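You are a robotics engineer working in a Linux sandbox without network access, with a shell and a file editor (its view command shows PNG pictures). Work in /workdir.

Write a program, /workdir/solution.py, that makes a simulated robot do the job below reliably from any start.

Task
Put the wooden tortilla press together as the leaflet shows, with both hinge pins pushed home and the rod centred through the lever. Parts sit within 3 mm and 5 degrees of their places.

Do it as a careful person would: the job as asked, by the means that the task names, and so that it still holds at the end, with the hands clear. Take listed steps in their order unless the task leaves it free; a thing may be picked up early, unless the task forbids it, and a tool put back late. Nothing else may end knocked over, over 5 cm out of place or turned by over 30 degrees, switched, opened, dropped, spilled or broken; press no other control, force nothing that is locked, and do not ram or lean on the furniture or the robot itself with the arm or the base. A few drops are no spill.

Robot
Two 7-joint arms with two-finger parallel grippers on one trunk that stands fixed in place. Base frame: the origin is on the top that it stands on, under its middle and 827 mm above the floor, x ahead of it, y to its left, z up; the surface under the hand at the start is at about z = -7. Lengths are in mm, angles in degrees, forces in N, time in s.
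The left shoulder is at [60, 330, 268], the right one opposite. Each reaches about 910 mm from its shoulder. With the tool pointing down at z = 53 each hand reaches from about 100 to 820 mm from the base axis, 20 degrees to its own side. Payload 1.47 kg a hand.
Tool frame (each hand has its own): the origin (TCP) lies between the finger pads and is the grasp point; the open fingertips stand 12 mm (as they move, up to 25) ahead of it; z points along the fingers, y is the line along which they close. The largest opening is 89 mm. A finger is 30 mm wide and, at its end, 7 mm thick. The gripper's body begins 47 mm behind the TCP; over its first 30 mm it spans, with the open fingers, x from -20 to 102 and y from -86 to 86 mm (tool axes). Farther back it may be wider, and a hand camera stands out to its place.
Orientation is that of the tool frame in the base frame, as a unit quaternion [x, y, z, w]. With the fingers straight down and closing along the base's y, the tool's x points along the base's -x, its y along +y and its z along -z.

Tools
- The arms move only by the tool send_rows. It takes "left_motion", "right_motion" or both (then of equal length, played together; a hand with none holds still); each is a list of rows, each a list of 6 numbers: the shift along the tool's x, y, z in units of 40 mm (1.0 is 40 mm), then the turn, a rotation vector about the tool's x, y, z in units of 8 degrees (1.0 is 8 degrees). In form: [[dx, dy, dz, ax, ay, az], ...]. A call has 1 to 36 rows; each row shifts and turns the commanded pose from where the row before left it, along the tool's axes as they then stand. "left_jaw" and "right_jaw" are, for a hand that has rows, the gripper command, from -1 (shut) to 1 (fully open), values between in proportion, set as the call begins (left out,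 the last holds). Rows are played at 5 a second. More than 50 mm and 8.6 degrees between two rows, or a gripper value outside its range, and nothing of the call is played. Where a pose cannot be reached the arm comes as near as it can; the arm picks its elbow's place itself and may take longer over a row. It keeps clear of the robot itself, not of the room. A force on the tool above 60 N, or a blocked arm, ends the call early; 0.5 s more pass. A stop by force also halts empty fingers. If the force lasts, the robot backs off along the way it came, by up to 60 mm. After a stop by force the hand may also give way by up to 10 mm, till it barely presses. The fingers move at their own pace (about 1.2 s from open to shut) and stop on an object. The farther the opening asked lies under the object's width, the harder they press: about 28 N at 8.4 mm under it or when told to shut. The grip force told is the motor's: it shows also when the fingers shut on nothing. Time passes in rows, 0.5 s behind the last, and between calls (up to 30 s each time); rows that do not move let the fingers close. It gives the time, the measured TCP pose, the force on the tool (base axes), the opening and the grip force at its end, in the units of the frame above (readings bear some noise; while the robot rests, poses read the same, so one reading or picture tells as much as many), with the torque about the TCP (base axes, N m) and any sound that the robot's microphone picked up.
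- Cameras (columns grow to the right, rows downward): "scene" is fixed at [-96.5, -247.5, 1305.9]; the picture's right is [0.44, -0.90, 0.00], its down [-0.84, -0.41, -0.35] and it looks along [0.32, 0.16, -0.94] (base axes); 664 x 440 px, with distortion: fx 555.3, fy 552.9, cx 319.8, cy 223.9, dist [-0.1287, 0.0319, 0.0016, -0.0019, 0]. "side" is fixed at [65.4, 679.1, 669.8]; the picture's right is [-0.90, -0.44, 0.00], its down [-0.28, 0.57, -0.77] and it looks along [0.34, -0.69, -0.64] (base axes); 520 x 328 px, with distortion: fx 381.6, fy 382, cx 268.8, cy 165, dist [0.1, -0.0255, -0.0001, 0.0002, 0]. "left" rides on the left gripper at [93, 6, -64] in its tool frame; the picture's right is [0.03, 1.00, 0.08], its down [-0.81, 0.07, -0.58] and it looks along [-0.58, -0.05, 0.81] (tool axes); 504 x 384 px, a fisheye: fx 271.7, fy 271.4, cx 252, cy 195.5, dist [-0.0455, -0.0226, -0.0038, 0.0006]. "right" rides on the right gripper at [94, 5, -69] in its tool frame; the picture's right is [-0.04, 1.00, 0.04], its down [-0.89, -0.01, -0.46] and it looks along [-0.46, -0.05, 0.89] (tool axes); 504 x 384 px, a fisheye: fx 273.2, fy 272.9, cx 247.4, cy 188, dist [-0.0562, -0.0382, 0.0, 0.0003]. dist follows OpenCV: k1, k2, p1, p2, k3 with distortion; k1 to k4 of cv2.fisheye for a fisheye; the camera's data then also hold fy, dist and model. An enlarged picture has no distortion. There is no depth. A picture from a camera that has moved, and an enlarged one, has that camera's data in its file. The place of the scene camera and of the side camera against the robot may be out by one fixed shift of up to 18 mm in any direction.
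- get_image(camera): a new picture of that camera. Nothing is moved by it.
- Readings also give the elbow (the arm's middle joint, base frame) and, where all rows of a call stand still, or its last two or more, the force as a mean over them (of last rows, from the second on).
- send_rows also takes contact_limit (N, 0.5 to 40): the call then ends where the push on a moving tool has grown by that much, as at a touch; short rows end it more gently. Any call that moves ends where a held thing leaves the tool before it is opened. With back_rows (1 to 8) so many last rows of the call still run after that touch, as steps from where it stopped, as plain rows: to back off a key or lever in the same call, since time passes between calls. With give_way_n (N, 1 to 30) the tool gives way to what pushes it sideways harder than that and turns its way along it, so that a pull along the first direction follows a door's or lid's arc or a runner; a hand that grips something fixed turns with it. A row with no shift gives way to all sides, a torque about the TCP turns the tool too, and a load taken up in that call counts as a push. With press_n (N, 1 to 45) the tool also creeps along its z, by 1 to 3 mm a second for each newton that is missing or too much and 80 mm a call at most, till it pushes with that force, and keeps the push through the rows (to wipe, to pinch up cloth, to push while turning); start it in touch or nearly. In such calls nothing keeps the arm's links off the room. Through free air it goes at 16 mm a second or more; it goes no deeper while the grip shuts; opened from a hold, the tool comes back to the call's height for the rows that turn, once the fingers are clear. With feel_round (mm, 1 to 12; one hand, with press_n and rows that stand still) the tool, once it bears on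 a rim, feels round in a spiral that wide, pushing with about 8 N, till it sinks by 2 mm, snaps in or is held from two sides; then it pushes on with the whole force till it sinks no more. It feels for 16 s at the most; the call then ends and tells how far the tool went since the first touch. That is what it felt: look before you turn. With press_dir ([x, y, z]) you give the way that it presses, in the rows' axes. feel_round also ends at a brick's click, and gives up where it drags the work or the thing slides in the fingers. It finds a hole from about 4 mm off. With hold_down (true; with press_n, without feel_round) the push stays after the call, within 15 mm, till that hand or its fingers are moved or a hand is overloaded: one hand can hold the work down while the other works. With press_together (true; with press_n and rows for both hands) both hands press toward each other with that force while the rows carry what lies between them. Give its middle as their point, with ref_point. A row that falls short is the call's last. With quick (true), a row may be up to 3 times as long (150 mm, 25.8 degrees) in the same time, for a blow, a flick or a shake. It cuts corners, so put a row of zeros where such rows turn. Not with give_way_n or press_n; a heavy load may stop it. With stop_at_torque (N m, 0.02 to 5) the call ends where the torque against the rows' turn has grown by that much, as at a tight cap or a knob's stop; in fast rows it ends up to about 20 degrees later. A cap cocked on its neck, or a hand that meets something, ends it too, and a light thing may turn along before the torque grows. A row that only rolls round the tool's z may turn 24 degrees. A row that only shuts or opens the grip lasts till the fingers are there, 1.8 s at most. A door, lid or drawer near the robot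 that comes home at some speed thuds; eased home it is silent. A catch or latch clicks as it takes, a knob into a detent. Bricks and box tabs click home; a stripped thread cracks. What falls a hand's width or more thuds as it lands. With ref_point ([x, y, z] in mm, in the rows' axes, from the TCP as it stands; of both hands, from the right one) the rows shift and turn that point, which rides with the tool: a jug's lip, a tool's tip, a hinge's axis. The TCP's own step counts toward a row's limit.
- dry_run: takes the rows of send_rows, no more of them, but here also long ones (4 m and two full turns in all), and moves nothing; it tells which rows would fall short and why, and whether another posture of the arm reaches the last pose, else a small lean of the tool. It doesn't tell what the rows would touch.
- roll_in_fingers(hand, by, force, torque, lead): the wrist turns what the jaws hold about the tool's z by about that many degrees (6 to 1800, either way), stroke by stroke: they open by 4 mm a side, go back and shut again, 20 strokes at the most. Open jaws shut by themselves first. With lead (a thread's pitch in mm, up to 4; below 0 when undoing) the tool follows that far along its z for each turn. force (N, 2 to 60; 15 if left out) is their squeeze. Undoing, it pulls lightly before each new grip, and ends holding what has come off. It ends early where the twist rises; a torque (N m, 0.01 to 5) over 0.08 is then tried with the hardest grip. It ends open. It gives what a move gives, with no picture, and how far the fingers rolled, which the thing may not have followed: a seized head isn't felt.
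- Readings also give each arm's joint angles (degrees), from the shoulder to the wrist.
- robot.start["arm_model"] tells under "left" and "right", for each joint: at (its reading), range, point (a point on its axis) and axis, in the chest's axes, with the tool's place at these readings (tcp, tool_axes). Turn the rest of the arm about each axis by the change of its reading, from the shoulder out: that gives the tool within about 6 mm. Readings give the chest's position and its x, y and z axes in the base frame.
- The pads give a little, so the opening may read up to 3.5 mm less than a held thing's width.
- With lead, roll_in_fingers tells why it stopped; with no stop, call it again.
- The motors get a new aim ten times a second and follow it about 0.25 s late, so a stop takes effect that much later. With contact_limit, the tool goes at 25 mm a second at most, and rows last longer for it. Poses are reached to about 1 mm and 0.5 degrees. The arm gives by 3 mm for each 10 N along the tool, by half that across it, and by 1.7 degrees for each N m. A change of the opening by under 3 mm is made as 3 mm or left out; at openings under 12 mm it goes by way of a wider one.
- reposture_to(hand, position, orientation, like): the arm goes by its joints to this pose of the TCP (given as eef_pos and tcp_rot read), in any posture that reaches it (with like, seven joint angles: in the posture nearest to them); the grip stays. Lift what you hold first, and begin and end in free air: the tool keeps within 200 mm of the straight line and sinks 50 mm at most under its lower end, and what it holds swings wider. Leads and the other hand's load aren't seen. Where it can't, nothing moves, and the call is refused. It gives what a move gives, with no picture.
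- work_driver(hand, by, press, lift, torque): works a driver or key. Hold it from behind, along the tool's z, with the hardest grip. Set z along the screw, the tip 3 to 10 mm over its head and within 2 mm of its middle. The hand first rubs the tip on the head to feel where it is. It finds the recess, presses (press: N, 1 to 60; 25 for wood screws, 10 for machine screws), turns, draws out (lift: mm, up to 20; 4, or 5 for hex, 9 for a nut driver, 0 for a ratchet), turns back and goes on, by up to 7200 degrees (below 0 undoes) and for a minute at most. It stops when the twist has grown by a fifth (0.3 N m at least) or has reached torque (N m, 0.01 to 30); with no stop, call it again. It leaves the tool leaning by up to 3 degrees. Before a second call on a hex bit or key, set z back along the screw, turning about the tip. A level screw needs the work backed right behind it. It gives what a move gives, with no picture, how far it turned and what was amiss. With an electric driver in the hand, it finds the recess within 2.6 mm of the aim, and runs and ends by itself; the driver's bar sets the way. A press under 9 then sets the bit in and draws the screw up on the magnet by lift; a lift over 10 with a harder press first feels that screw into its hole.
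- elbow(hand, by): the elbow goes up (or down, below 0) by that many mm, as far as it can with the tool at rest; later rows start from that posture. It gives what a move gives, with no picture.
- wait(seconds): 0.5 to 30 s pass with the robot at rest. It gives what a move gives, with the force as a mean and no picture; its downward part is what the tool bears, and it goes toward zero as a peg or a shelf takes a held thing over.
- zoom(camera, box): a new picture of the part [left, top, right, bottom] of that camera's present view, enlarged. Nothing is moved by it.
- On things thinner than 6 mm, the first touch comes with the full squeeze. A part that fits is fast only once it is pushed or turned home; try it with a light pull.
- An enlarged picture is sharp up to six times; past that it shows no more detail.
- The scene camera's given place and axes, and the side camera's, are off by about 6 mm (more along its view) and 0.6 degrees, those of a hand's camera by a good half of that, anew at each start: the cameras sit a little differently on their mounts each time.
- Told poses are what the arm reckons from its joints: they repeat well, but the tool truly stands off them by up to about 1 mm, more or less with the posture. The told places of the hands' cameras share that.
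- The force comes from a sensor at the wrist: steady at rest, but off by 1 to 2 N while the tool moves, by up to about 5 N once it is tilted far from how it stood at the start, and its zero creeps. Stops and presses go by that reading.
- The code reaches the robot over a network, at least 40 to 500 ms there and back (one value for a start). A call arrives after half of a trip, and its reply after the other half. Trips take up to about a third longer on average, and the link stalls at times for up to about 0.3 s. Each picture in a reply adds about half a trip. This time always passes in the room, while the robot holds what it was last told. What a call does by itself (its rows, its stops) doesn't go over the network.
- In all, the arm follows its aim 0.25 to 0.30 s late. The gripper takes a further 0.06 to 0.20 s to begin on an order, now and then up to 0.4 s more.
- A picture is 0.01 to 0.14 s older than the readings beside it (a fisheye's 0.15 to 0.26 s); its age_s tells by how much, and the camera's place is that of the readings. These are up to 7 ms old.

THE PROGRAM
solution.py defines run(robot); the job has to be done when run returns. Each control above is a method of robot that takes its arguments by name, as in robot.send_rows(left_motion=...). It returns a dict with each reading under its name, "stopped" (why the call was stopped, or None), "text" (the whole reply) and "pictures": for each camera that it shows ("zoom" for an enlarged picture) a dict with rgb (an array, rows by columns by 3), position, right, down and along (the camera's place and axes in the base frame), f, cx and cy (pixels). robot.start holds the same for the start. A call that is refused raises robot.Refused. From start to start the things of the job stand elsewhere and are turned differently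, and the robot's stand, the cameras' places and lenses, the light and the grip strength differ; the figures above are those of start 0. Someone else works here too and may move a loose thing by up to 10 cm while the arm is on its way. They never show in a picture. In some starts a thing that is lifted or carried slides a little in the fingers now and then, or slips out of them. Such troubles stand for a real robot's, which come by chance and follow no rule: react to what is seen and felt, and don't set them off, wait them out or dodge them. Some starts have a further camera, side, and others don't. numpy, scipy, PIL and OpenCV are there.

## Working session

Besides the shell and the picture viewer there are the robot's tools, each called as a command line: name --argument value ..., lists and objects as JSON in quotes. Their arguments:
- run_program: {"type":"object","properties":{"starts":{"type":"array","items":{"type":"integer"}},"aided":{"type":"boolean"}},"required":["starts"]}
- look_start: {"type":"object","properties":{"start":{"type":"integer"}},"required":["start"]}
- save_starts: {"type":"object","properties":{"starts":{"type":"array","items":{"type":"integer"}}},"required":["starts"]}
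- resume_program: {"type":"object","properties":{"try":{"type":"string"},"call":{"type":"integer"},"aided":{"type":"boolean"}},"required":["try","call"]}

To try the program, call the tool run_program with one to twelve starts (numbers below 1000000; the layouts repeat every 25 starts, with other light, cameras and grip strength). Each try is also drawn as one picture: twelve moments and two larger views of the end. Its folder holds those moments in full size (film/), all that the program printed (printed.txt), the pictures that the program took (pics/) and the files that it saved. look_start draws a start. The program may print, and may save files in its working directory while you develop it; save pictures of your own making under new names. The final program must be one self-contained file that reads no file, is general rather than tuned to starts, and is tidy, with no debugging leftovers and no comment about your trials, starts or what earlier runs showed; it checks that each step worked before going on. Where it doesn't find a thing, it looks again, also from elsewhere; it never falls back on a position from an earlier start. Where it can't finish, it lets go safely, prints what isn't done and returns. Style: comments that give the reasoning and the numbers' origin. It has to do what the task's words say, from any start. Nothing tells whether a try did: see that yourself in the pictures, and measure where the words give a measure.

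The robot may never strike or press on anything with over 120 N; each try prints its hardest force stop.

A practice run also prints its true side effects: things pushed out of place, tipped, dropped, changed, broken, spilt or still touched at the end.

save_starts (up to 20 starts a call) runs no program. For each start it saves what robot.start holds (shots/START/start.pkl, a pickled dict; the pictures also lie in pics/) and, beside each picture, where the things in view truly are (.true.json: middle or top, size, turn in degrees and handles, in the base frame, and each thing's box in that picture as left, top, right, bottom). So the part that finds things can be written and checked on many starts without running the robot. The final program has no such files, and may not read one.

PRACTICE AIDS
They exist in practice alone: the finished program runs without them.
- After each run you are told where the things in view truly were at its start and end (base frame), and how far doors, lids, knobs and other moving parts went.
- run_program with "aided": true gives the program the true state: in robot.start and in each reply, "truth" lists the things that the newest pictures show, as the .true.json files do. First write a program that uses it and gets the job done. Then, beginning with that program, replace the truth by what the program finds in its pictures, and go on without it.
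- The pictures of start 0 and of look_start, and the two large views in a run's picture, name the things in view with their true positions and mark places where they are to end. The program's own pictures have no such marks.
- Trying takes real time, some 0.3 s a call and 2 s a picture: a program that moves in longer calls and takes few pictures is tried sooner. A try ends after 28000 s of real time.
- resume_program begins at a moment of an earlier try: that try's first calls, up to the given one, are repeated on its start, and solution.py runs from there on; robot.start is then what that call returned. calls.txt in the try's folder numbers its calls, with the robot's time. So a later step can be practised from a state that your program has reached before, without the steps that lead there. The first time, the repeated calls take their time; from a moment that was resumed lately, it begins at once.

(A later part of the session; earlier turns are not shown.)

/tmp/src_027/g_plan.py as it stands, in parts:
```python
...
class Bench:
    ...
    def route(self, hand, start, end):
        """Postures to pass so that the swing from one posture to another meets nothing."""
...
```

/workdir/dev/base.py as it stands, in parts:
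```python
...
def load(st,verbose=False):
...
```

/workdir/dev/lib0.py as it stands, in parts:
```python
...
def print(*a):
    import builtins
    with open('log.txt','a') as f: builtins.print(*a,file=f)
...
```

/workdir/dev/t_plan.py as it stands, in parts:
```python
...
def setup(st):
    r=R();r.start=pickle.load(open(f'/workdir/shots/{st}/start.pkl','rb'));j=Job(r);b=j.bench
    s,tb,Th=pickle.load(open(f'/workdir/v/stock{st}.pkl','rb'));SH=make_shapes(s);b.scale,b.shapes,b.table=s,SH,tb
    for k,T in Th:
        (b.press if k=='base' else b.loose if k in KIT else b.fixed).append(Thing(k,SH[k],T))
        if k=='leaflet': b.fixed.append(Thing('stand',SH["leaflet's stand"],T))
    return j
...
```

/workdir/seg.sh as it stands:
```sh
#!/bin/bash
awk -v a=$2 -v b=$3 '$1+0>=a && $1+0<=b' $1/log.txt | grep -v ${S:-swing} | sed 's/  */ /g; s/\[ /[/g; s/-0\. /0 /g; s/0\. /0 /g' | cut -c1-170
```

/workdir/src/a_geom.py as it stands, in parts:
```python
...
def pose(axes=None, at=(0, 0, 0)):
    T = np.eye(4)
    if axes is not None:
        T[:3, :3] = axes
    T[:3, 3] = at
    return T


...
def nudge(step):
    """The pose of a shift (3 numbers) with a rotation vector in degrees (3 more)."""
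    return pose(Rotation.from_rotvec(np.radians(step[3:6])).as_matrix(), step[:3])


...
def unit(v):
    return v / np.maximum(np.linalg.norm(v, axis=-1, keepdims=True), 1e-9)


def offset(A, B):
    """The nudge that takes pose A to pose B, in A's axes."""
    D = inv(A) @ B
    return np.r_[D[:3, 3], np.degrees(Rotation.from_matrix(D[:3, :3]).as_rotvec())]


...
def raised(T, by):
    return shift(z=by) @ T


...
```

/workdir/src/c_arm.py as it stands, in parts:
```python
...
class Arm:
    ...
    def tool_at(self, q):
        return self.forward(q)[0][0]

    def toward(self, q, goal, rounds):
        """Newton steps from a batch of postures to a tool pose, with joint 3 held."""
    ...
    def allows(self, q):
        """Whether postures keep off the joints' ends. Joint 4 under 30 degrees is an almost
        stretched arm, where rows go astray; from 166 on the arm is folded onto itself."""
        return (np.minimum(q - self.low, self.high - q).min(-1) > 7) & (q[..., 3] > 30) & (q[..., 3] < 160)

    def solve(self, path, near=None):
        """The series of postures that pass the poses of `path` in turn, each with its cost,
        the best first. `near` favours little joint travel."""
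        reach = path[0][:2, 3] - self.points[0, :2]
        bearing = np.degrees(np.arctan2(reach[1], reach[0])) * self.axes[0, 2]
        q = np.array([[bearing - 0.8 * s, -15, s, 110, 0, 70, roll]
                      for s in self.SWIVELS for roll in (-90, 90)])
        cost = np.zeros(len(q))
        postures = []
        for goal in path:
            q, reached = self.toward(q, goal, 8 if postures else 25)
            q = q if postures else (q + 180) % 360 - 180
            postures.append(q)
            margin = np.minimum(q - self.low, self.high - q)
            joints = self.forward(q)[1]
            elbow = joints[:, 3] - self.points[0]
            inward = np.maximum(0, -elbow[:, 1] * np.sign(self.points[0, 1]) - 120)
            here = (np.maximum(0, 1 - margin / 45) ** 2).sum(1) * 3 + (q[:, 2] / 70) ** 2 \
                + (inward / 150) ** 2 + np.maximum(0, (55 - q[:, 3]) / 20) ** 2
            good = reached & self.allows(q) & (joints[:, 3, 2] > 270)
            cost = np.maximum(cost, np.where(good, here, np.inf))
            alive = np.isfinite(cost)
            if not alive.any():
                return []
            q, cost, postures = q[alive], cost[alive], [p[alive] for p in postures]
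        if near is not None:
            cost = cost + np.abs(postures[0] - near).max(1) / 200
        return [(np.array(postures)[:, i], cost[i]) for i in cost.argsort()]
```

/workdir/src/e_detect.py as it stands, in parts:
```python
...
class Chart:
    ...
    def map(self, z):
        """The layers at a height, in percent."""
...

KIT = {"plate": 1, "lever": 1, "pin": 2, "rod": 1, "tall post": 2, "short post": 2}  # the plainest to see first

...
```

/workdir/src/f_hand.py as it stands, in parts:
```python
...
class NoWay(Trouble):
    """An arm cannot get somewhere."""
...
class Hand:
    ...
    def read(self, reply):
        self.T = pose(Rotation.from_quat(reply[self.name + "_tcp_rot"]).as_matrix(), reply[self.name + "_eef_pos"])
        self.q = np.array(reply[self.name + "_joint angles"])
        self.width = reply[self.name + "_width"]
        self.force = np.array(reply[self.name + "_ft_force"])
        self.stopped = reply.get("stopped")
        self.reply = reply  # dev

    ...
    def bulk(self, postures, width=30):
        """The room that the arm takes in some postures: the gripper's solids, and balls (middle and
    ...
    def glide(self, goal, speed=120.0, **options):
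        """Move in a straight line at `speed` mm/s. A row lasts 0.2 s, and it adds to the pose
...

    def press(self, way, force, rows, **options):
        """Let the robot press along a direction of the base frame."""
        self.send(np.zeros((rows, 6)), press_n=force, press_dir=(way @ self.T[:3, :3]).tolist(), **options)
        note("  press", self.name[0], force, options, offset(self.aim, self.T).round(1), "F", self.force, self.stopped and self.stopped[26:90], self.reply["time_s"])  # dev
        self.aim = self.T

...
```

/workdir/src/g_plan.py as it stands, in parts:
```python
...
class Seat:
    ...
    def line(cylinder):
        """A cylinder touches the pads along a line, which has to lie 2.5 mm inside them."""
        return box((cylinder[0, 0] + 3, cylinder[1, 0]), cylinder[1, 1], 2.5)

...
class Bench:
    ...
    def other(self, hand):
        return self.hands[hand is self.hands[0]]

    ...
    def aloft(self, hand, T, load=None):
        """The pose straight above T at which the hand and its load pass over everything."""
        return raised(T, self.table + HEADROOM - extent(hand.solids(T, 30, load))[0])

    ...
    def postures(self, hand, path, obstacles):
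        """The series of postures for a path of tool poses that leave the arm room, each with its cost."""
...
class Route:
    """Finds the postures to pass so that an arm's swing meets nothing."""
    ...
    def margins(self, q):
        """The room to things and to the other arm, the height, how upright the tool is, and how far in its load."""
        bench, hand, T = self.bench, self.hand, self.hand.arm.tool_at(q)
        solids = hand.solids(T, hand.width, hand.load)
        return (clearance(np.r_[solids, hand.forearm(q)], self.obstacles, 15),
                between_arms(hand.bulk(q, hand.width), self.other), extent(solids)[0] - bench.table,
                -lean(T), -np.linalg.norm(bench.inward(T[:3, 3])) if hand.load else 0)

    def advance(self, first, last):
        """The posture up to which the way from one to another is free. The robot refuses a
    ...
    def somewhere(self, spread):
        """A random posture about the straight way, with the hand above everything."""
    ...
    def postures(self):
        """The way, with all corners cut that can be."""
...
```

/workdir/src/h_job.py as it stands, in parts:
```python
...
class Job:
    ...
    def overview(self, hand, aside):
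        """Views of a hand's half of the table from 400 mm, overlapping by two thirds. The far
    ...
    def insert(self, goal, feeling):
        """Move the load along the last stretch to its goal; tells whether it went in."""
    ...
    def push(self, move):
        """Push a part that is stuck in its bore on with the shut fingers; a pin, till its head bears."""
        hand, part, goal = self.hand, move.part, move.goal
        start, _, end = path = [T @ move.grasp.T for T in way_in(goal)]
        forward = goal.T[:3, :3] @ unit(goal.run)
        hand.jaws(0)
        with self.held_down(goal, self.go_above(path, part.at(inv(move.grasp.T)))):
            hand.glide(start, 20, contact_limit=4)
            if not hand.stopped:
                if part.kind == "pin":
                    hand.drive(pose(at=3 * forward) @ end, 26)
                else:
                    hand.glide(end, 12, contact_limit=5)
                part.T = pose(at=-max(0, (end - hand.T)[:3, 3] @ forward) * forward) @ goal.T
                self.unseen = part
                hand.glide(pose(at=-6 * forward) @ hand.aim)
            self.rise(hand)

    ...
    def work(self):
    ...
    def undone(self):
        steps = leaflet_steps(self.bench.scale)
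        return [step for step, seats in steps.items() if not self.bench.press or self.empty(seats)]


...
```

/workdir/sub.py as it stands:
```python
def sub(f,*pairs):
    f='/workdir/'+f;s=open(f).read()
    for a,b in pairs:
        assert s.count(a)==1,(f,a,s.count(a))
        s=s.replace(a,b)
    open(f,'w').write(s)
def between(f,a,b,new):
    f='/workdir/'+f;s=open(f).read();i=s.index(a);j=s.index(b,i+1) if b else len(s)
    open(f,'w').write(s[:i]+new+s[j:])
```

```bash
cd /workdir && cat > dev/t_dry.py <<'EOF'
exec(open('/workdir/dev/t_plan.py').read().split("if __name__")[0])
import traceback
LOG=[]
def note(*a):
    if a and isinstance(a[0],str) and any(k in a[0] for k in os.environ.get('SHOW','TROUBLE NOWAY route').split()): print('   ',*a,flush=True)
    LOG.append(a)
show=lambda *a:0
class V:
    def __init__(s,T): s.T=T
class Ev:
    def __init__(s,*a): pass
    def score(s,*a): return 1,1
Evidence=Ev; lengthwise=lambda shape,T,*a:T
def _swing(h,q): h.q=np.array(q); h.T=h.aim=h.arm.tool_at(q); h.swings=getattr(h,'swings',0)+1
def _glide(h,goal,speed=0,width=None,**o):
    for T in [h.T@nudge(offset(h.T,goal)*k/3) for k in (1,2,3)]: (h.q,),_=h.arm.toward(h.q[None],T,10)
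    h.T=h.aim=goal; h.stopped=None
    if width is not None: h.width=width
def _jaws(h,w): h.width=getattr(h,'expect',0) if w==0 else w; h.expect=0 if w==0 else getattr(h,'expect',0)
Hand.swing=_swing;Hand.glide=_glide;Hand.jaws=_jaws;Hand.rest=lambda h:0;Hand.reaches=lambda h,p:True
Hand.views=lambda h,p,r:[V(h.T@h.mount)]
def _drive(h,g,m): h.glide(g); return 0
Hand.drive=_drive
Hand.press=lambda h,way,f,*a,**o: h.glide(raised(h.aim,-8 if f>5 else 8))
Job.refit=Job.refit_press=Job.glance=lambda *a,**k:0
Job.refit_load=lambda j:True
def _survey(j):
    for h in j.hands: h.calibrated=True
    aside=next(j.asides)
    n=[len(j.overview(h,aside)) for h in (j.hand,j.bench.other(j.hand))]
    if min(n)<9: print('    overview',n)
    j.lost,j.unseen=False,None
Job.survey=_survey
_take=Job.take
def _take2(j,m): m.hand.expect=m.grasp.width; _take(j,m)
Job.take=_take2
_post=Route.postures;RT=[]
def _post2(r):
    t=time.time()
    try: w=_post(r);RT.append((time.time()-t,len(w)));return w
    except NoWay: RT.append((time.time()-t,0));raise
Route.postures=_post2
def dry(j):
    RT.clear();LOG.clear();t=time.time()
    try: j.work()
    except Trouble as e: print('    GAVE UP',e)
    R=np.array(RT)
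    print('   undone',j.undone(),f'{time.time()-t:.0f}s routes {len(R)} {R[:,0].sum():.0f}s max {R[:,0].max():.1f}s legs',np.bincount(R[:,1].astype(int)),' '.join(f'{l[1][:2]}{l[2][0].upper()}{l[3]:.0f}{"" if l[7] else "s"}' for l in LOG if l[0]=='MOVE'),flush=True)
if __name__=='__main__':
  for st in map(int,sys.argv[1:]):
    print('start',st,flush=True);dry(setup(st))
EOF
(timeout 560 python dev/t_dry.py 0 1 2 3 4 5 > /tmp/a.txt 2>&1 & timeout 560 python dev/t_dry.py 6 7 8 9 10 11 > /tmp/b.txt 2>&1; wait); cat /tmp/a.txt /tmp/b.txt | cut -c1-200 | head -90
```

```text
start 0
      route took 73
   undone [] 37s routes 115 2s max 0.3s legs [ 0 93 11 11] shR1 shL3 plR3 piL3 piL1 piR4 piR1 taR1 taL2 leL1 roL3 roL0
start 1
      route took 572
      NOWAY right [ 60. -13.  15. 143. -29.  70. -95.] [-160.   -6.    0.  113.    0.   73.    0.] he arm")
NoWay: no free way for the arm
      route took 187
      route took 151
      route took 23
   undone [] 52s routes 117 10s max 2.9s legs [ 1 89  9 16  2] shR0 shL2 plR3 piL4 piR1 piL4 piL1 taR2 taR2 leR3 roR4 roR0
start 2
      route took 40
   undone [] 65s routes 117 2s max 0.2s legs [ 0 98 11  6  2] shR1 shR2 plL3 piL5 piL3 piL9s piR5 piR1 taR1 taR2 leL2 roL3 roL0
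start 3
      route took 51
      route took 34
   undone [] 37s routes 113 3s max 0.2s legs [ 0 82 22  8  1] shR1 shL3 plR3 piL3 piL1 piR6 piR1 taR2 taR6 leR1 roL4 roL1
start 4
      route took 43
      NOWAY left [ 51. -12.   0. 142.  -0.  50.   1.] [127.  48. -15.  72. -32. 103. 134.] he arm")
NoWay: no free way for the arm
      NOWAY left [ 84.   9.   0. 118. -23.  59. 114.] [127.  48. -15.  72. -32. 103. 134.] he arm")
NoWay: no free way for the arm
      NOWAY left [ 90.   3. -15. 126.  26.  54. 165.] [144.  38. -45. 103. -27.  81. 127.] he arm")
NoWay: no free way for the arm
      NOWAY left [ 90.   3. -15. 126.  26.  54. 165.] [144.  38. -45. 103. -27.  81. 127.] he arm")
NoWay: no free way for the arm
      NOWAY left [ 90.   3. -15. 126.  26.  54. 165.] [155.  47. -60. 103. -15.  77. 118.] he arm")
NoWay: no free way for the arm
      NOWAY left [ 90.   3. -15. 126.  26.  54. 165.] [155.  47. -60. 103. -15.  77. 118.] he arm")
NoWay: no free way for the arm
    TROUBLE NoWay('out of reach')
      NOWAY left [ 51. -12.   0. 142.  -0.  50.   1.] [127.  48. -15.  72. -32. 103. 134.] he arm")
NoWay: no free way for the arm
      NOWAY left [ 84.   9.   0. 118. -23.  59. 114.] [127.  48. -15.  72. -32. 103. 134.] he arm")
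NoWay: no free way for the arm
      NOWAY left [ 90.   3. -15. 126.  26.  54. 165.] [154.  45. -60. 107. -18.  74. 119.] he arm")
NoWay: no free way for the arm
      NOWAY left [ 90.   3. -15. 126.  26.  54. 165.] [154.  45. -60. 107. -18.  74. 119.] he arm")
NoWay: no free way for the arm
    TROUBLE NoWay('out of reach')
      NOWAY left [ 51. -12.   0. 142.  -0.  50.   1.] [127.  41. -15.  76. -24.  94. 134.] he arm")
NoWay: no free way for the arm
      NOWAY left [ 84.   9.   0. 118. -23.  59. 114.] [127.  41. -15.  76. -24.  94. 134.] he arm")
NoWay: no free way for the arm
      NOWAY left [ 84.   9.   0. 118. -23.  59. 114.] [135.  26. -15. 100. -23.  90. 143.] he arm")
NoWay: no free way for the arm
      NOWAY left [ 90.   3. -15. 126.  26.  54. 165.] [163.  50. -75. 109.   5.  69. 103.] he arm")
NoWay: no free way for the arm
      NOWAY left [ 90.   3. -15. 126.  26.  54. 165.] [163.  50. -75. 109.   5.  69. 103.] he arm")
NoWay: no free way for the arm
    TROUBLE NoWay('out of reach')
      route took 21
   undone [] 102s routes 145 49s max 3.4s legs [ 15 108  14   8] shR1 shL2 plL2 piL3 piL1 piR5 piR1 taR1 taL8 taL8 taL8 taL9s taL6 leR3 roR4 roR1
start 5
      route took 63
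      route took 35
      route took 25
   undone [] 43s routes 115 3s max 0.2s legs [ 0 91 12 10  2] shR1 shL2 plR3 piL3 piL1 piR4 piR1 taR1 taL3 leL1 roL3 roL1
start 6
   undone [] 51s routes 117 2s max 0.1s legs [ 0 97 15  5] shR1 shR1 plR1 piL3 piL1 piR9s piR4 piR1 taR1 taL3 leL2 roL3 roL1
start 7
   undone [] 41s routes 109 2s max 0.1s legs [ 0 91 14  4] shR0 shR2 plR2 piR3 piR1 piL4 piL1 taL1 taL3 leL1 roL3 roL0
start 8
   undone [] 59s routes 116 2s max 0.2s legs [ 0 95 11 10] shR1 shR3 plR2 piR4 piR1 piL4 piL2 taL1 taL9s taR6 leL2 roL3 roL0
start 9
      route took 62
      route took 232
      NOWAY right [-160.   -6.    0.  113.    0.   73.    0.] [ 66.   4.  15. 128. -29.  46. -86.] he arm")
NoWay: no free way for the arm
      route took 344
      NOWAY right [ 67.   4.  15. 128. -28.  47.   4.] [-160.   -6.    0.  113.    0.   73.    0.] he arm")
NoWay: no free way for the arm
      NOWAY left [ 37.  -8.   0. 137. -12.  62.  51.] [-130.   -6.    0.  113.    0.   73.    0.] he arm")
NoWay: no free way for the arm
    TROUBLE NoWay('an arm cannot get out of the way')
      route took 461
   undone [] 72s routes 131 16s max 2.9s legs [ 3 96 22  6  2  2] shR10s shR5 shR12s shL6 plL3 piL4 piL1 piR5 piR1 taR1 taL11s taL5 leL2 roL3 roL0
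start 10
   undone [] 45s routes 112 2s max 0.2s legs [ 0 91 12  9] shR1 shR2 plR1 piR3 piR1 piL3 piL1 taL1 taR2 leR2 roL4 roL1
start 11
      route took 34
      route took 76
   undone [] 61s routes 119 3s max 0.4s legs [ 0 98 10 10  1] shR1 shL2 plR3 piR3 piR1 piL11s piL4 piL1 taL2 taR3 leR2 roR4 roR0
```

```bash
cd /workdir && cat > dev/v_route.py <<'EOF'
exec(open('/workdir/dev/t_dry.py').read().rsplit("if __name__",1)[0])
ims=[]
def draw(r):
    im=np.full((500,700,3),255,'u1');P=lambda p:(int(350-p[1]*.6),int(400-p[0]*.6))
    def sol(S,c):
        for s in S:
            pts=np.array([P(s[0]+np.array(k)@s[1:]) for k in itertools.product((-1,1),repeat=3)]);cv2.polylines(im,[cv2.convexHull(pts)],True,c)
    sol(r.obstacles,(150,150,150))
    for (B,S),c in ((r.other,(255,0,0)),(r.hand.bulk(r.hand.q),(0,160,0)),(r.hand.bulk(r.end),(0,0,255))):
        sol(S,c)
        for b in B: cv2.circle(im,P(b),int(b[3]*.6),c)
    print(r.least,np.array(r.margins(r.hand.q)),np.array(r.margins(r.end)))
    ims.append(im)
_p=Route.postures
def _p3(r):
    try: return _p(r)
    except NoWay: draw(r); raise KeyboardInterrupt
Route.postures=_p3
for st in map(int,sys.argv[1:]):
    try: dry(setup(st))
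    except KeyboardInterrupt: pass
cv2.imwrite('/workdir/v/route.png',np.hstack(ims)[...,::-1])
EOF
python dev/v_route.py 1 9 4
```

```text
      route took 334
      route took 333
      route took 236
      route took 137
   undone [] 47s routes 112 7s max 1.6s legs [ 0 91  6 12  2  0  1] shR0 shL2 plR3 piL4 piL1 piL4 piL1 taR2 taR2 leR3 roR4 roR0
      route took 52
      route took 271
      route took 342
      route took 565
   undone [] 66s routes 128 8s max 2.8s legs [ 0 96 23  5  2  2] shR10s shR5 shR12s shL6 plL3 piL4 piL1 piR5 piR1 taR1 taL11s taL5 leL2 roL3 roL0
      route took 31
      route took 248
[  7.57   9.   123.   -75.   -25.  ] [ 15.    15.   141.43 -60.     0.  ] [  9.57  14.31 147.08 -20.     0.  ]
```

View /workdir/v/route.png

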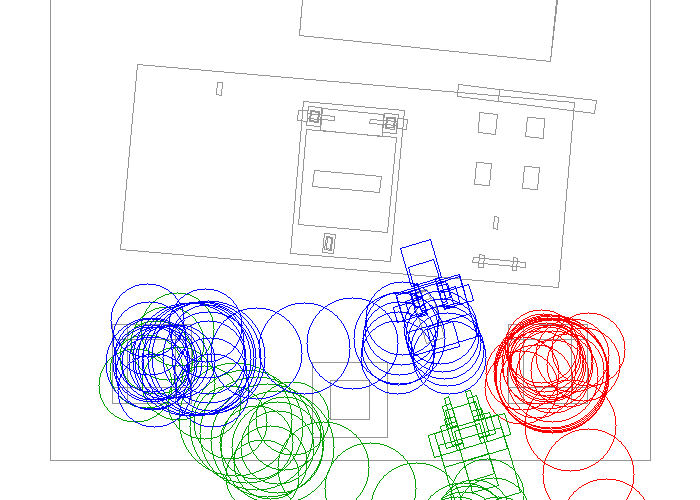

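```bash
cd /workdir && cat > /tmp/e3.py <<'EOF'
import sys; sys.path.insert(0,'/workdir')
from sub import *
sub('src/c_arm.py',
('''            good = reached & self.allows(q) & (joints[:, 3, 2] > 270)
''','''            # The elbow stays above the shoulder, and the wrist in front of the robot's mast.
            good = reached & self.allows(q) & (joints[:, 3, 2] > 270) & (joints[:, 5, 0] > 30)
'''))
sub('dev/v_route.py',('''    try: return _p(r)
''','''    try:
        t=time.time();w=_p(r)
        if time.time()-t>1: raise NoWay
        return w
'''))
EOF
python /tmp/e3.py; python dev/v_route.py 1 9
```

```text
      route took 334
[ 13.     8.03 123.   -50.   -25.  ] [ 15.    15.   273.42  -0.01   0.  ] [ 15.    11.03 142.19 -35.     0.  ]
      route took 57
      route took 102
      route took 79
      route took 156
   undone [] 62s routes 128 4s max 0.7s legs [ 0 96 23  5  4] shR10s shR5 shR12s shL6 plL3 piL4 piL1 piR5 piR1 taR1 taL11s taL5 leL2 roL3 roL0
```

View /workdir/v/route.png

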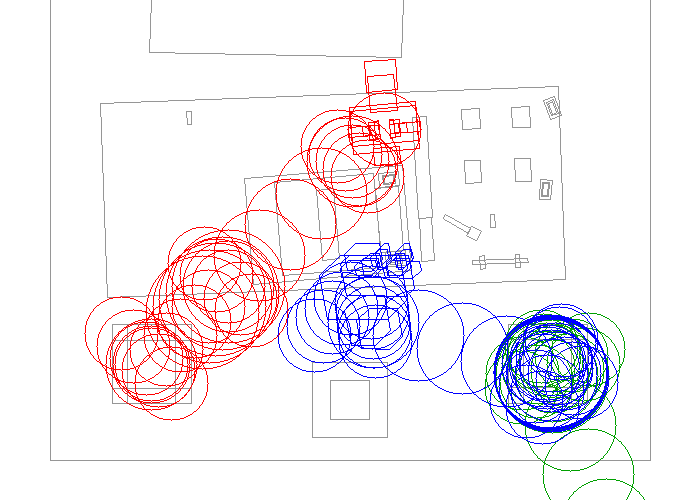

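```bash
cd /workdir && cat > /tmp/dbg.py <<'EOF'
exec(open('/workdir/dev/t_dry.py').read().rsplit("if __name",1)[0])
_p=Route.postures
def _p3(r):
    t=time.time()
    try: w=_p(r)
    except NoWay: w=None
    if time.time()-t>.6:
        print(r.hand.q,r.end,r.least)
        for q in np.linspace(r.hand.q,r.end,23): print(q.round(),r.hand.arm.tool_at(q)[:3,3].round(),np.array(r.margins(q)).round())
        print(np.array(w).round())
        raise SystemExit
    return w
Route.postures=_p3
dry(setup(1))
EOF
python /tmp/dbg.py
```

```text
      route took 334
[-160.   -6.    0.  113.    0.   73.    0.] [ 60.42 -12.57  15.   143.32 -28.51  70.14 -95.37] [ 13.     8.03 123.   -50.   -25.  ]
[-160.   -6.    0.  113.    0.   73.    0.] [-361. -483.  292.] [ 15.  15. 273.  -0.   0.]
[-150.   -6.    1.  114.   -1.   73.   -4.] [-322. -551.  284.] [ 15.  15. 265.  -2.   0.]
[-140.   -7.    1.  116.   -3.   73.   -9.] [-273. -611.  277.] [ 15.  15. 257.  -3.   0.]
[-130.   -7.    2.  117.   -4.   73.  -13.] [-215. -659.  270.] [ 15.  15. 250.  -5.   0.]
[-120.   -7.    3.  119.   -5.   72.  -17.] [-150. -697.  263.] [ 15.  15. 242.  -6.   0.]
[-110.   -7.    3.  120.   -6.   72.  -22.] [ -81. -722.  256.] [ 15.  15. 235.  -8.   0.]
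[-100.   -8.    4.  121.   -8.   72.  -26.] [ -10. -734.  249.] [ 15.  15. 228. -10.   0.]
[-90.  -8.   5. 123.  -9.  72. -30.] [  61. -734.  242.] [ 15.  15. 221. -11.   0.]
[-80.  -8.   5. 124. -10.  72. -35.] [ 129. -721.  236.] [ 15.  15. 214. -13.   0.]
[-70.  -9.   6. 125. -12.  72. -39.] [ 193. -698.  230.] [ 15.  15. 208. -15.   0.]
[-60.  -9.   7. 127. -13.  72. -43.] [ 251. -664.  224.] [ 15.  15. 202. -16.   0.]
[-50.  -9.   7. 128. -14.  72. -48.] [ 302. -621.  218.] [ 15.  15. 196. -18.   0.]
[-40. -10.   8. 130. -16.  71. -52.] [ 343. -572.  212.] [ 15.  15. 190. -19.   0.]
[-30. -10.   9. 131. -17.  71. -56.] [ 375. -517.  207.] [ 15.  15. 184. -21.   0.]
[-20. -10.  10. 132. -18.  71. -61.] [ 396. -459.  201.] [ 15.  15. 178. -23.   0.]
[-10. -10.  10. 134. -19.  71. -65.] [ 407. -399.  196.] [ 15.  15. 173. -24.   0.]
[  0. -11.  11. 135. -21.  71. -69.] [ 408. -340.  191.] [ 15.  15. 168. -26.   0.]
[ 10. -11.  12. 136. -22.  71. -74.] [ 399. -282.  187.] [ 15.  -9. 163. -27.   0.]
[ 20. -11.  12. 138. -23.  71. -78.] [ 381. -228.  182.] [ 15. -34. 158. -29.   0.]
[ 30. -12.  13. 139. -25.  71. -82.] [ 354. -179.  178.] [ 15. -49. 154. -30.   0.]
[ 40. -12.  14. 141. -26.  70. -87.] [ 321. -136.  173.] [ 15. -45. 150. -32.   0.]
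[ 50. -12.  14. 142. -27.  70. -91.] [281. -99. 169.] [ 15. -20. 146. -33.   0.]
[ 60. -13.  15. 143. -29.  70. -95.] [237. -71. 165.] [ 15.  11. 142. -35.   0.]
[[  21.  -71.  -28.  138.  -49.  137.  -63.]
 [  75.  -30.    1.  152.    3.   86.  -97.]
 [  75.  -27.   -3.  154.  -10.   93. -145.]
 [  60.  -13.   15.  143.  -29.   70.  -95.]]
```

```bash
cd /workdir && cat > /tmp/col.py <<'EOF'
exec(open('/workdir/dev/t_dry.py').read().rsplit("if __name",1)[0])
os.environ['SHOW']='zzz'
_p=Route.postures;C=[]
def _p3(r):
    t=time.time()
    try: return _p(r)
    finally:
        if time.time()-t>.13: C.append(pickle.dumps((r.bench,r.hand,r.end)))
Route.postures=_p3
for st in map(int,sys.argv[2:]):
    j=setup(st)
    for h in j.hands: h.robot=None
    dry(j)
pickle.dump(C,open(f'/tmp/routes{sys.argv[1]}.pkl','wb'));print(len(C))
EOF
(python /tmp/col.py a 0 1 3 4 | cut -c1-100 & python /tmp/col.py b 5 9 11 2| cut -c1-100; wait)
cat > dev/t_route.py <<'EOF'
exec(open('/workdir/dev/t_dry.py').read().rsplit("if __name",1)[0])
os.environ['SHOW']='zzz'
C=[pickle.loads(c) for k in 'ab' for c in pickle.load(open(f'/tmp/routes{k}.pkl','rb'))]
def bench_():
    out=[]
    for b,h,e in C:
        RT.clear()
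        for _ in range(4):
            try: Route(b,h,e).postures()
            except NoWay: pass
        R=np.array(RT);out.append((R[:,0].mean(),(R[:,1]==0).sum(),R[:,1].mean()))
    out=np.array(out);print('time',out[:,0].sum().round(1),'fails',out[:,1].sum(),'legs',out[:,2].mean().round(2),np.sort(out[:,0])[-8:])
if __name__=='__main__': bench_()
EOF
python dev/t_route.py
```

```text
   undone [] 39s routes 115 3s max 0.3s legs [ 0 93 11 11] shR1 shL3 plR3 piL3 piL1 piR4 piR1 taR1 t
   undone [] 54s routes 117 11s max 3.2s legs [ 1 89  9 16  2] shR0 shL2 plR3 piL4 piR1 piL4 piL1 ta
   undone [] 38s routes 113 3s max 0.3s legs [ 0 82 21  9  1] shR1 shL3 plR3 piL3 piL1 piR6 piR1 taR
   undone [] 46s routes 112 3s max 0.4s legs [ 0 90 12 10] shR1 shL2 plL2 piL3 piL1 piR5 piR1 taR1 t
15
   undone [] 43s routes 115 2s max 0.2s legs [ 0 91 14 10] shR1 shL2 plR3 piL3 piL1 piR4 piR1 taR1 t
   undone [] 74s routes 131 16s max 3.1s legs [ 3 96 22  6  2  2] shR10s shR5 shR12s shL6 plL3 piL4 
   undone [] 68s routes 119 3s max 0.4s legs [ 0 98  9 10  2] shR1 shL2 plR3 piR3 piR1 piL11s piL4 p
   undone [] 65s routes 117 2s max 0.3s legs [ 0 98 11  7  1] shR1 shR2 plL3 piL5 piL3 piL9s piR5 pi
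17
time 21.0 fails 11.0 legs 3.0 [1.15 1.28 1.78 1.86 2.06 2.09 2.7  2.74]
```

```bash
cd /workdir && cat > /tmp/e4.py <<'EOF'
import sys; sys.path.insert(0,'/workdir')
from sub import *
between('src/g_plan.py','    def somewhere(self, spread):','    def postures(self):\n        """The way, with','''    def somewhere(self, first, last, spread):
        """A free posture at random, about the straight way between two."""
        arm = self.hand.arm
        for _ in range(30):
            q = first + self.random.random() * (last - first) + spread * self.STEPS * self.random.normal(size=7)
            T = arm.tool_at(q)
            T = max(T, raised(self.bench.aloft(self.hand, T, self.hand.load), 25), key=lambda T: T[2, 3])
            (q,), (reached,) = arm.toward(q[None], T, 8)
            if reached and arm.allows(q) and (self.margins(q) >= self.least).all():
                return q
        return first

    def grown(self):
        """Ways grow from both ends, one toward a random posture near the stretch that is
        blocked and the other after it, till they meet."""
        start, end = self.hand.q, self.end
        blocked = self.advance(start, end), self.advance(end, start)
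        onward, backward = trees = [[start]], [[end]]
        for k in range(600):
            aim = self.somewhere(*blocked, min(0.3 + k / 10, 5))
            for tree in trees[::(-1) ** k]:
                way = min(tree, key=lambda way: np.linalg.norm((way[-1] - aim) / self.STEPS))
                aim = self.advance(way[-1], aim)
                tree.append(way + [aim])
            if onward[-1][-1] is backward[-1][-1]:
                if k > 20: note("  route took", k)  # dev
                return onward[-1] + backward[-1][-2::-1]
            blocked = onward[-1][-1], backward[-1][-1]
        raise NoWay("no free way for the arm")

''')
EOF
cat sub.py; python /tmp/e4.py; sed -n '/def somewhere/,/^# ----/p' src/g_plan.py | tail -22; python dev/t_route.py
```

```text
def sub(f,*pairs):
    f='/workdir/'+f;s=open(f).read()
    for a,b in pairs:
        assert s.count(a)==1,(f,a,s.count(a))
        s=s.replace(a,b)
    open(f,'w').write(s)
def between(f,a,b,new):
    f='/workdir/'+f;s=open(f).read();i=s.index(a);j=s.index(b,i+1) if b else len(s)
    open(f,'w').write(s[:i]+new+s[j:])
            for tree in trees[::(-1) ** k]:
                way = min(tree, key=lambda way: np.linalg.norm((way[-1] - aim) / self.STEPS))
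                aim = self.advance(way[-1], aim)
                tree.append(way + [aim])
            if onward[-1][-1] is backward[-1][-1]:
                if k > 20: note("  route took", k)  # dev
                return onward[-1] + backward[-1][-2::-1]
            blocked = onward[-1][-1], backward[-1][-1]
        raise NoWay("no free way for the arm")

    def postures(self):
        """The way, with all corners cut that can be."""
        if self.advance(self.hand.q, self.end) is self.end:
            return [self.end]
        way, kept = self.grown(), [0]
        while kept[-1] < len(way) - 1:
            kept.append(next((k for k in range(len(way) - 1, kept[-1] + 1, -1)
                              if self.advance(way[kept[-1]], way[k]) is way[k]), kept[-1] + 1))
        return [way[k] for k in kept[1:]]


# ---------------------------------------------------------------------------
time 19.3 fails 4.0 legs 3.3 [ 0.44  0.45  0.49  0.53  0.65  0.66  0.84 11.53]
```

```bash
cd /workdir && sed -i 's/for k in range(600):/for k in range(300):/' src/g_plan.py && cat > /tmp/t.py <<'EOF'
exec(open('/workdir/dev/t_route.py').read().rsplit("if __name",1)[0])
for b,h,e in C:
    RT.clear()
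    for _ in range(6):
        try: Route(b,h,e).postures()
        except NoWay: pass
    R=np.array(RT)
    if R[:,0].max()>.6: print(h.name,h.q.round(),e.round(),R.T)
EOF
python /tmp/t.py; S='-E swing|pic' ./seg.sh runs/027_start9 2260 2420 | cut -c1-190
```

```text
right [ 60. -13.  15. 143. -29.  70. -95.] [-160.   -6.    0.  113.    0.   73.    0.] [[0.96 1.19 0.68 0.7  0.46 0.95]
 [6.   4.   4.   5.   5.   3.  ]]
right [-160.   -6.    0.  113.    0.   73.    0.] [ 66.   4.  15. 128. -29.  46. -86.] [[0.44 0.53 0.6  0.67 0.57 1.16]
 [4.   5.   5.   5.   4.   4.  ]]
right [-160.   -6.    0.  113.    0.   73.    0.] [ 67.   4.  15. 128. -28.  47.   4.] [[0.82 0.77 1.   0.54 0.72 0.7 ]
 [5.   5.   5.   5.   4.   4.  ]]
right [ 67.   4.  15. 128. -28.  47.   4.] [-160.   -6.    0.  113.    0.   73.    0.] [[0.69 0.49 0.61 0.77 0.85 0.55]
 [4.   4.   5.   5.   4.   5.  ]]
left [ 37.  -8.   0. 137. -12.  62.  51.] [-130.   -6.    0.  113.    0.   73.    0.] [[5.82 6.05 5.26 5.53 5.59 5.89]
 [0.   0.   0.   0.   0.   0.  ]]
right [ 67.   4.  15. 128. -28.  47.   4.] [-160.   -6.    0.  113.    0.   73.    0.] [[0.65 0.47 0.42 0.89 0.43 0.33]
 [5.   5.   5.   5.   5.   4.  ]]
2261 jaws 0 7.1 26.4 [0.6 0.2 -0.1] 1093.6
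2265 glide l [31.8 0 -119.1 0 0 0 ] err [0.49 0.31 1.32 -0.1 -0.07 -0.16] F [0.6 0.3 -0.8] w 7.1 None 1095.4
2274 in hand rod 0.95 1.0 [-0.05 -0.01 -0.06 0.01 -0.01 -0.02]
2274 glance 105
2275 refit press 1 0.73 [-0.34 0.11 0.04 0 0 0 ]
2280 glide l [-13.6 0.5 52.3 0 0 0 ] err [1.07 -0.73 1.24 -0.01 0.02 -0.39] F [0.6 0.3 -0.3] w 7.1 None 1104.0
2283 in hand rod 0.92 0.999 [-0.44 -0.18 1.28 0.06 -1.89 -0.17]
2283 glance 90
2284 refit press 1 0.77 [0.24 0.07 0.1 0 0 0.02]
2286 glide l [3.6 0.3 -0.4 -0.1 1.9 0.2] err [0.61 -0.89 0.13 -0.05 0.23 0.12] F [0.9 0 -0.6] w 7.1 None 1106.7
2299 glide l [31.5 -0.1 9.5 0 0 0 ] err [-3.94 -0.34 0.21 0.01 -0.36 -0.1 ] F [0.7 0.3 -0.6] w 7.1 nd): the force on the tool changed by as muc 1111.5
2302 jaws 17.1 17.2 0.1 [0.8 0.3 -0.3] 1112.5
2303 glide l [10.1 0 -33.5 0 0 0 ] err [-0.25 -0.55 0.91 0.2 0 0.05] F [0.3 0.6 0 ] w 17.2 None 1113.5
2304 glide l [5.2 0 -17.2 0 0 0 ] err [-0.83 -0.4 1.01 0.22 0 -0.07] F [0.8 -0.1 -0.3] w 17.2 None 1114.4
2306 jaws 89.0 88.4 0.1 [0.6 0 0.1] 1116.2
2315 refit press 2 0.71 [-0.47 -0.39 0.63 0 0 -0.14]
2315 base alone 0.77 [0.03 0.02 -0.03 0 0 0.09]
2316 level 0.53 [0 0.63 0 0 0 0.4 ] free 0.68 [1.25 0.68 -4.81 0 3.99 -0.09]
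2316 refit rod 2 0.68 0.86 [4.34 0.74 -2.83 0.01 4.34 -0.24]
2316 SEEN rod [55.48 4.81 3.99]
2319 MOVE rod left 0.19 [393.54 -57.92 91.23] -> [277.87 -72.01 82.91] True lean 4 0 [59.99 0 17.33] [-1. 0 -0.] 0
2321 jaws 0 0.0 21.3 [0.6 0.3 0 ] 1127.1
2327 glide l [0 0 57.9 0 0 0 ] err [0.23 0.05 0.93 0 0 -0.11] F [0.6 0.1 -0.2] w 0.0 None 1132.4
2332 glide l [62.4 -0.6 -7.9 0 0 0 ] err [-50.28 0.02 5.24 0.13 -0.22 -0.34] F [2.7 0 1. ] w 0.0 d): the force on the tool changed by as much 1134.7
2334 glide l [-6. 0.1 0.8 0 0 0 ] err [0.25 0.54 1.33 -0.11 -0.01 -0.11] F [0.3 0.4 -0.1] w 0.0 None 1135.5
2336 glide l [0 0 -57.1 0 0 0 ] err [0.67 0.39 0.45 -0.11 -0.01 -0.22] F [0.4 0.4 -0.5] w 0.0 None 1136.8
2338 jaws 89.0 88.4 0.0 [0.6 0.3 -0.6] 1138.8
2345 refit press 2 0.86 [-0.19 -0.42 -0.21 0 0 -0.28]
2345 base alone 0.88 [-0.01 0.31 -0.07 0 0 0.21]
2346 level 0.71 [-0.5 0.33 0 0 0 0.59] free 0.63 [1. 0.23 -1.07 0 0 0.4 ]
2346 refit rod 2 0.71 0.8 [0.71 -0.09 6.08 0 0 0.52]
2346 SEEN rod [50.66 0 0.59]
2349 MOVE rod left 0.14 [387.85 -58.22 99.96] -> [278.04 -71.86 82.63] True lean 0 0 [59.99 0 17.33] [-1. 0 -0.] 0
2351 jaws 0 0.0 20.1 [0.5 0 -0.2] 1148.6
2356 glide l [0 0 50.3 0 0 0 ] err [0.48 -0.47 0.46 0 0 -0.06] F [0.6 0.2 -0.2] w 0.0 None 1153.2
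2362 glide l [57.7 -0.8 0 0 0 0 ] err [-48.17 0.75 -1.34 0.26 -0.44 -0.41] F [2.5 0.4 0.6] w 0.0 d): the force on the tool changed by as much 1155.3
2364 glide l [-6. 0.1 0 0 0 0 ] err [0.53 0.29 0.86 0.01 -0.11 0.05] F [0.7 0 0.1] w 0.0 None 1156.2
2365 glide l [0 0 -50.3 0 0 0 ] err [0.69 -0.2 0.75 0.12 -0.11 0.05] F [0.8 0.1 0 ] w 0.0 None 1157.5
2367 jaws 89.0 88.7 0.1 [0.9 0.1 -0.2] 1159.7
2374 refit press 2 0.85 [-0.19 -0.33 -0.24 0 0 -0.09]
2375 base alone 0.82 [0.01 0.15 -0.24 0 0 0.15]
2376 level 0.72 [-0.45 0.23 0 0 0 0.2 ] free 0.69 [0.25 0.25 0.31 0 0.01 0.4 ]
2376 refit rod 2 0.72 0.83 [2.1 -0.48 -0.48 0 0 0.26]
2376 SEEN rod [50.16 0 0.2 ]
2380 MOVE rod left 0.14 [387.52 -58.76 99.48] -> [278.16 -71.94 82.15] True lean 0 0 [59.99 0 17.33] [-1. 0 -0.] 0
2382 jaws 0 0.0 20.6 [0.7 0.3 -0.1] 1169.5
2387 glide l [0 0 50.8 0 0 0 ] err [0.55 -0.64 0.18 -0.22 -0.13 -0.12] F [0.5 0.3 -0.3] w 0.0 None 1174.1
2393 glide l [57.2 -0.4 0 0 0 0 ] err [-48.08 0.03 -1.82 -0.1 -0.24 -0.12] F [1.8 0.2 0.6] w 0.0 d): the force on the tool changed by as much 1176.0
2396 glide l [-6. 0 0 0 0 -0.] err [0.26 -0.29 -0.32 -0.11 -0.12 -0.12] F [0.7 0.4 0.1] w 0.0 None 1176.9
2397 glide l [0 0 -50.8 0 0 0 ] err [0.83 -0.03 -0.25 -0.11 -0.12 -0.12] F [0.8 0.1 0.1] w 0.0 None 1178.2
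2400 jaws 89.0 88.7 0.0 [0.5 0.3 -0.2] 1180.2
2407 refit press 2 0.86 [-0.39 -0.49 0.92 0 0 -0.21]
2407 base alone 0.82 [-0.08 0.42 0 0 0 0.16]
2407 level 0.7 [-0.28 0.19 0 0 0 0.2 ] free 0.68 [0.5 0.18 0.31 0 -0.03 0.45]
2407 refit rod 2 0.7 0.81 [1.48 -0.07 0.92 0 0 0.16]
2408 SEEN rod [49.72 0 0.2 ]
2411 MOVE rod left 0.14 [386.92 -58.85 100.4 ] -> [277.99 -71.86 83.07] True lean 0 0 [59.99 0 17.33] [-1. 0 -0.] 0
2414 jaws 0 0.0 21.1 [0.3 0.1 -0.2] 1189.9
2420 glide l [0 0 49.8 0 0 0 ] err [0.17 0.11 -0.1 -0.01 0.23 -0.17] F [0.6 0.1 -0.3] w 0.0 None 1194.5
```

```bash
cd /workdir && for d in runs/02[2-7]_start*; do if grep -q "SEEN rod" $d/log.txt 2>/dev/null; then echo -n "${d#runs/}: "; grep -E "SEEN (tall post|lever|rod|finally lever)" $d/log.txt | sed -E 's/^ *[0-9]+ SEEN //; s/ +/ /g; s/tall post/T/' | tr '\n' ';'; echo; fi; done | cut -c1-330; S='-E swing|pic|jaws|base.alone|level' ./seg.sh runs/027_start9 2420 2540 | grep -E "glide l \[5[0-9]|glide l \[4[0-9]|refit press" | cut -c1-150; grep -B3 "SEEN lever" runs/027_start9/log.txt runs/027_start6/log.txt | grep level | cut -c1-200
```

```text
023_start7: T [0.38 0.4 0.17];T [0.05 0.51 0.24];lever [0.17 0.58 0.07];rod [27.92 0.6 1.98];rod [11.23 1.71 3.3 ];rod [20.79 2.81 3.42];rod [25.88 3.7 5.46];
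026_start0: T [0.23 0.3 0.28];T [0.08 0.49 0.23];lever [-0.17 0.72 0.59];rod None;rod [48.53 3.23 3.11];rod [0.54 0.31 0.21];finally lever [0.5 2.41 0.22];
026_start10: T [0.63 0.73 0.27];T [0.81 0.83 0.34];lever [2.14 0.22 0.2 ];lever [2.21 1.16 0.29];lever [0.59 0.64 0.31];rod [48.88 4.57 1.65];rod [0.73 0.77 0.18];finally lever [0.45 1.36 0.71];
026_start3: T [0.47 0.36 0.3 ];T [1.92 0.64 0.91];T [1.2 1.2 0.38];lever [1.33 2.67 0.72];lever [1.65 0.69 0.64];lever [1.04 0.96 0.71];rod None;rod [47.09 2.68 0.11];rod [1.99 1.23 0.37];rod [0.6 3.88 0.01];rod [0.95 2.53 0.38];rod [0.23 1.68 0.23];finally lever [0.89 0.55 0.71];
027_start2: T [0.18 0. 0.72];T [0.93 0. 0.25];lever [0.55 0. 0.04];rod [48.4 1.21 1.71];rod [0.86 0. 0.38];finally lever [0.35 1.18 0.5 ];
027_start25: T [0.53 0. 0.02];T [0.53 0. 0.21];lever [0.73 0. 0.02];rod [50.26 2.68 2.72];rod [41.61 2.84 2.42];rod [0.75 0. 0.12];finally lever [0.51 0. 0.91];
027_start35: T [0.48 0. 0.36];T [0.53 0. 0.1 ];lever [1.22 1.65 0.49];rod [53.12 3.4 4.68];rod [0.95 0. 0.01];finally lever [1. 0. 1.06];
027_start6: T [0.66 0. 0.05];T [0.82 1.72 0.2 ];lever [0.7 0. 0.17];rod [49.57 2.86 1.55];rod [53.91 5. 2.88];rod [1.4 0. 0.36];finally lever [4.59 0. 1.5 ];
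027_start7: T [0.24 0. 0.49];T [0.14 0. 0.01];lever [0.34 0. 0.21];rod [49.67 2.83 2.18];rod [0.94 0. 0.23];finally lever [1.41 0. 0.27];
027_start8: T [0.18 0. 0.34];T None;T [0.38 1. 0.2 ];lever [1.46 0. 0.21];rod [50.69 4.01 4.64];rod [0.37 2.12 0.07];finally lever [0.65 0. 0.8 ];
027_start9: T [0.48 0. 0.2 ];T None;T [0.27 0. 0.26];lever [0.38 0. 0.28];rod [55.48 4.81 3.99];rod [50.66 0. 0.59];rod [50.16 0. 0.2 ];rod [49.72 0. 0.2 ];rod [45.97 0. 0.7 ];rod [43.62 3.5 3. ];rod [38.79 0. 0.31];rod [0.58 1.17 0.52];finally lever [0.98 0. 0.14];
2426 glide l [56.7 -0.4 0 0 0 0 ] err [-46.16 0.36 -2. -0.01 0.11 -0.17] F [2.3 0.2 0.6] w 0.0 d): the force on the tool changed by as much 1196.6
2442 refit press 2 0.86 [-0.37 -0.24 0.32 0 0 -0.06]
2459 glide l [53. -1.1 0 0 0 0 ] err [-42.91 0.42 -0.81 -0.22 -0.13 0.12] F [0.4 -0.1 -0.4] w 0.0 d): the force on the tool changed by as much 1217.3
2472 refit press 2 0.82 [-0.55 -0.09 0.7 0 0 0.02]
2489 glide l [50.6 -1.2 -5.7 0 0 0 ] err [-38.48 0.32 2.85 -0.14 -0.01 0.08] F [0.8 0.4 -0.5] w 0.0 d): the force on the tool changed by as much 1238.
2501 refit press 2 0.81 [-0.33 -0.76 -0.32 0 0 -0.15]
2527 glide l [45.8 -0.6 0 0 0 0 ] err [0.19 0.46 -0.15 -0.22 -0.24 -0.04] F [0.6 0 -0.6] w 0.0 None 1261.2
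runs/027_start9/log.txt-2207   level 1.0 [ 0.12 -0.36  0.    0.    0.   -0.28] free 1.02 [ 0.09 -2.25  0.22  0.03  0.24 -0.3 ]
runs/027_start6/log.txt-1899   level 1.02 [ 0.67 -0.23  0.    0.    0.    0.17] free 1.01 [ 0.66 -0.19  0.23  0.   -0.    0.18]
```

```bash
cd /workdir && cat > /tmp/e5.py <<'EOF'
import sys; sys.path.insert(0,'/workdir')
from sub import *
sub('src/h_job.py',('''                    hand.glide(end, 12, contact_limit=5)
''','''                    hand.peck(end)
'''))
sub('src/f_hand.py',('''    def press(self, way''','''    def peck(self, goal):
        """Push on to a pose too lightly to shove the press, and ease off at each check: taps jog a thing into line."""
        back = pose(at=4 * unit(self.aim[:3, 3] - goal[:3, 3]))
        for _ in range(4):
            self.glide(goal, 12, contact_limit=4)
            if not self.stopped:
                return
            self.glide(back @ self.aim)

    def press(self, way'''))
EOF
python /tmp/e5.py && python build.py && cp -r src /tmp/src_030
```

```text
2343 lines
```

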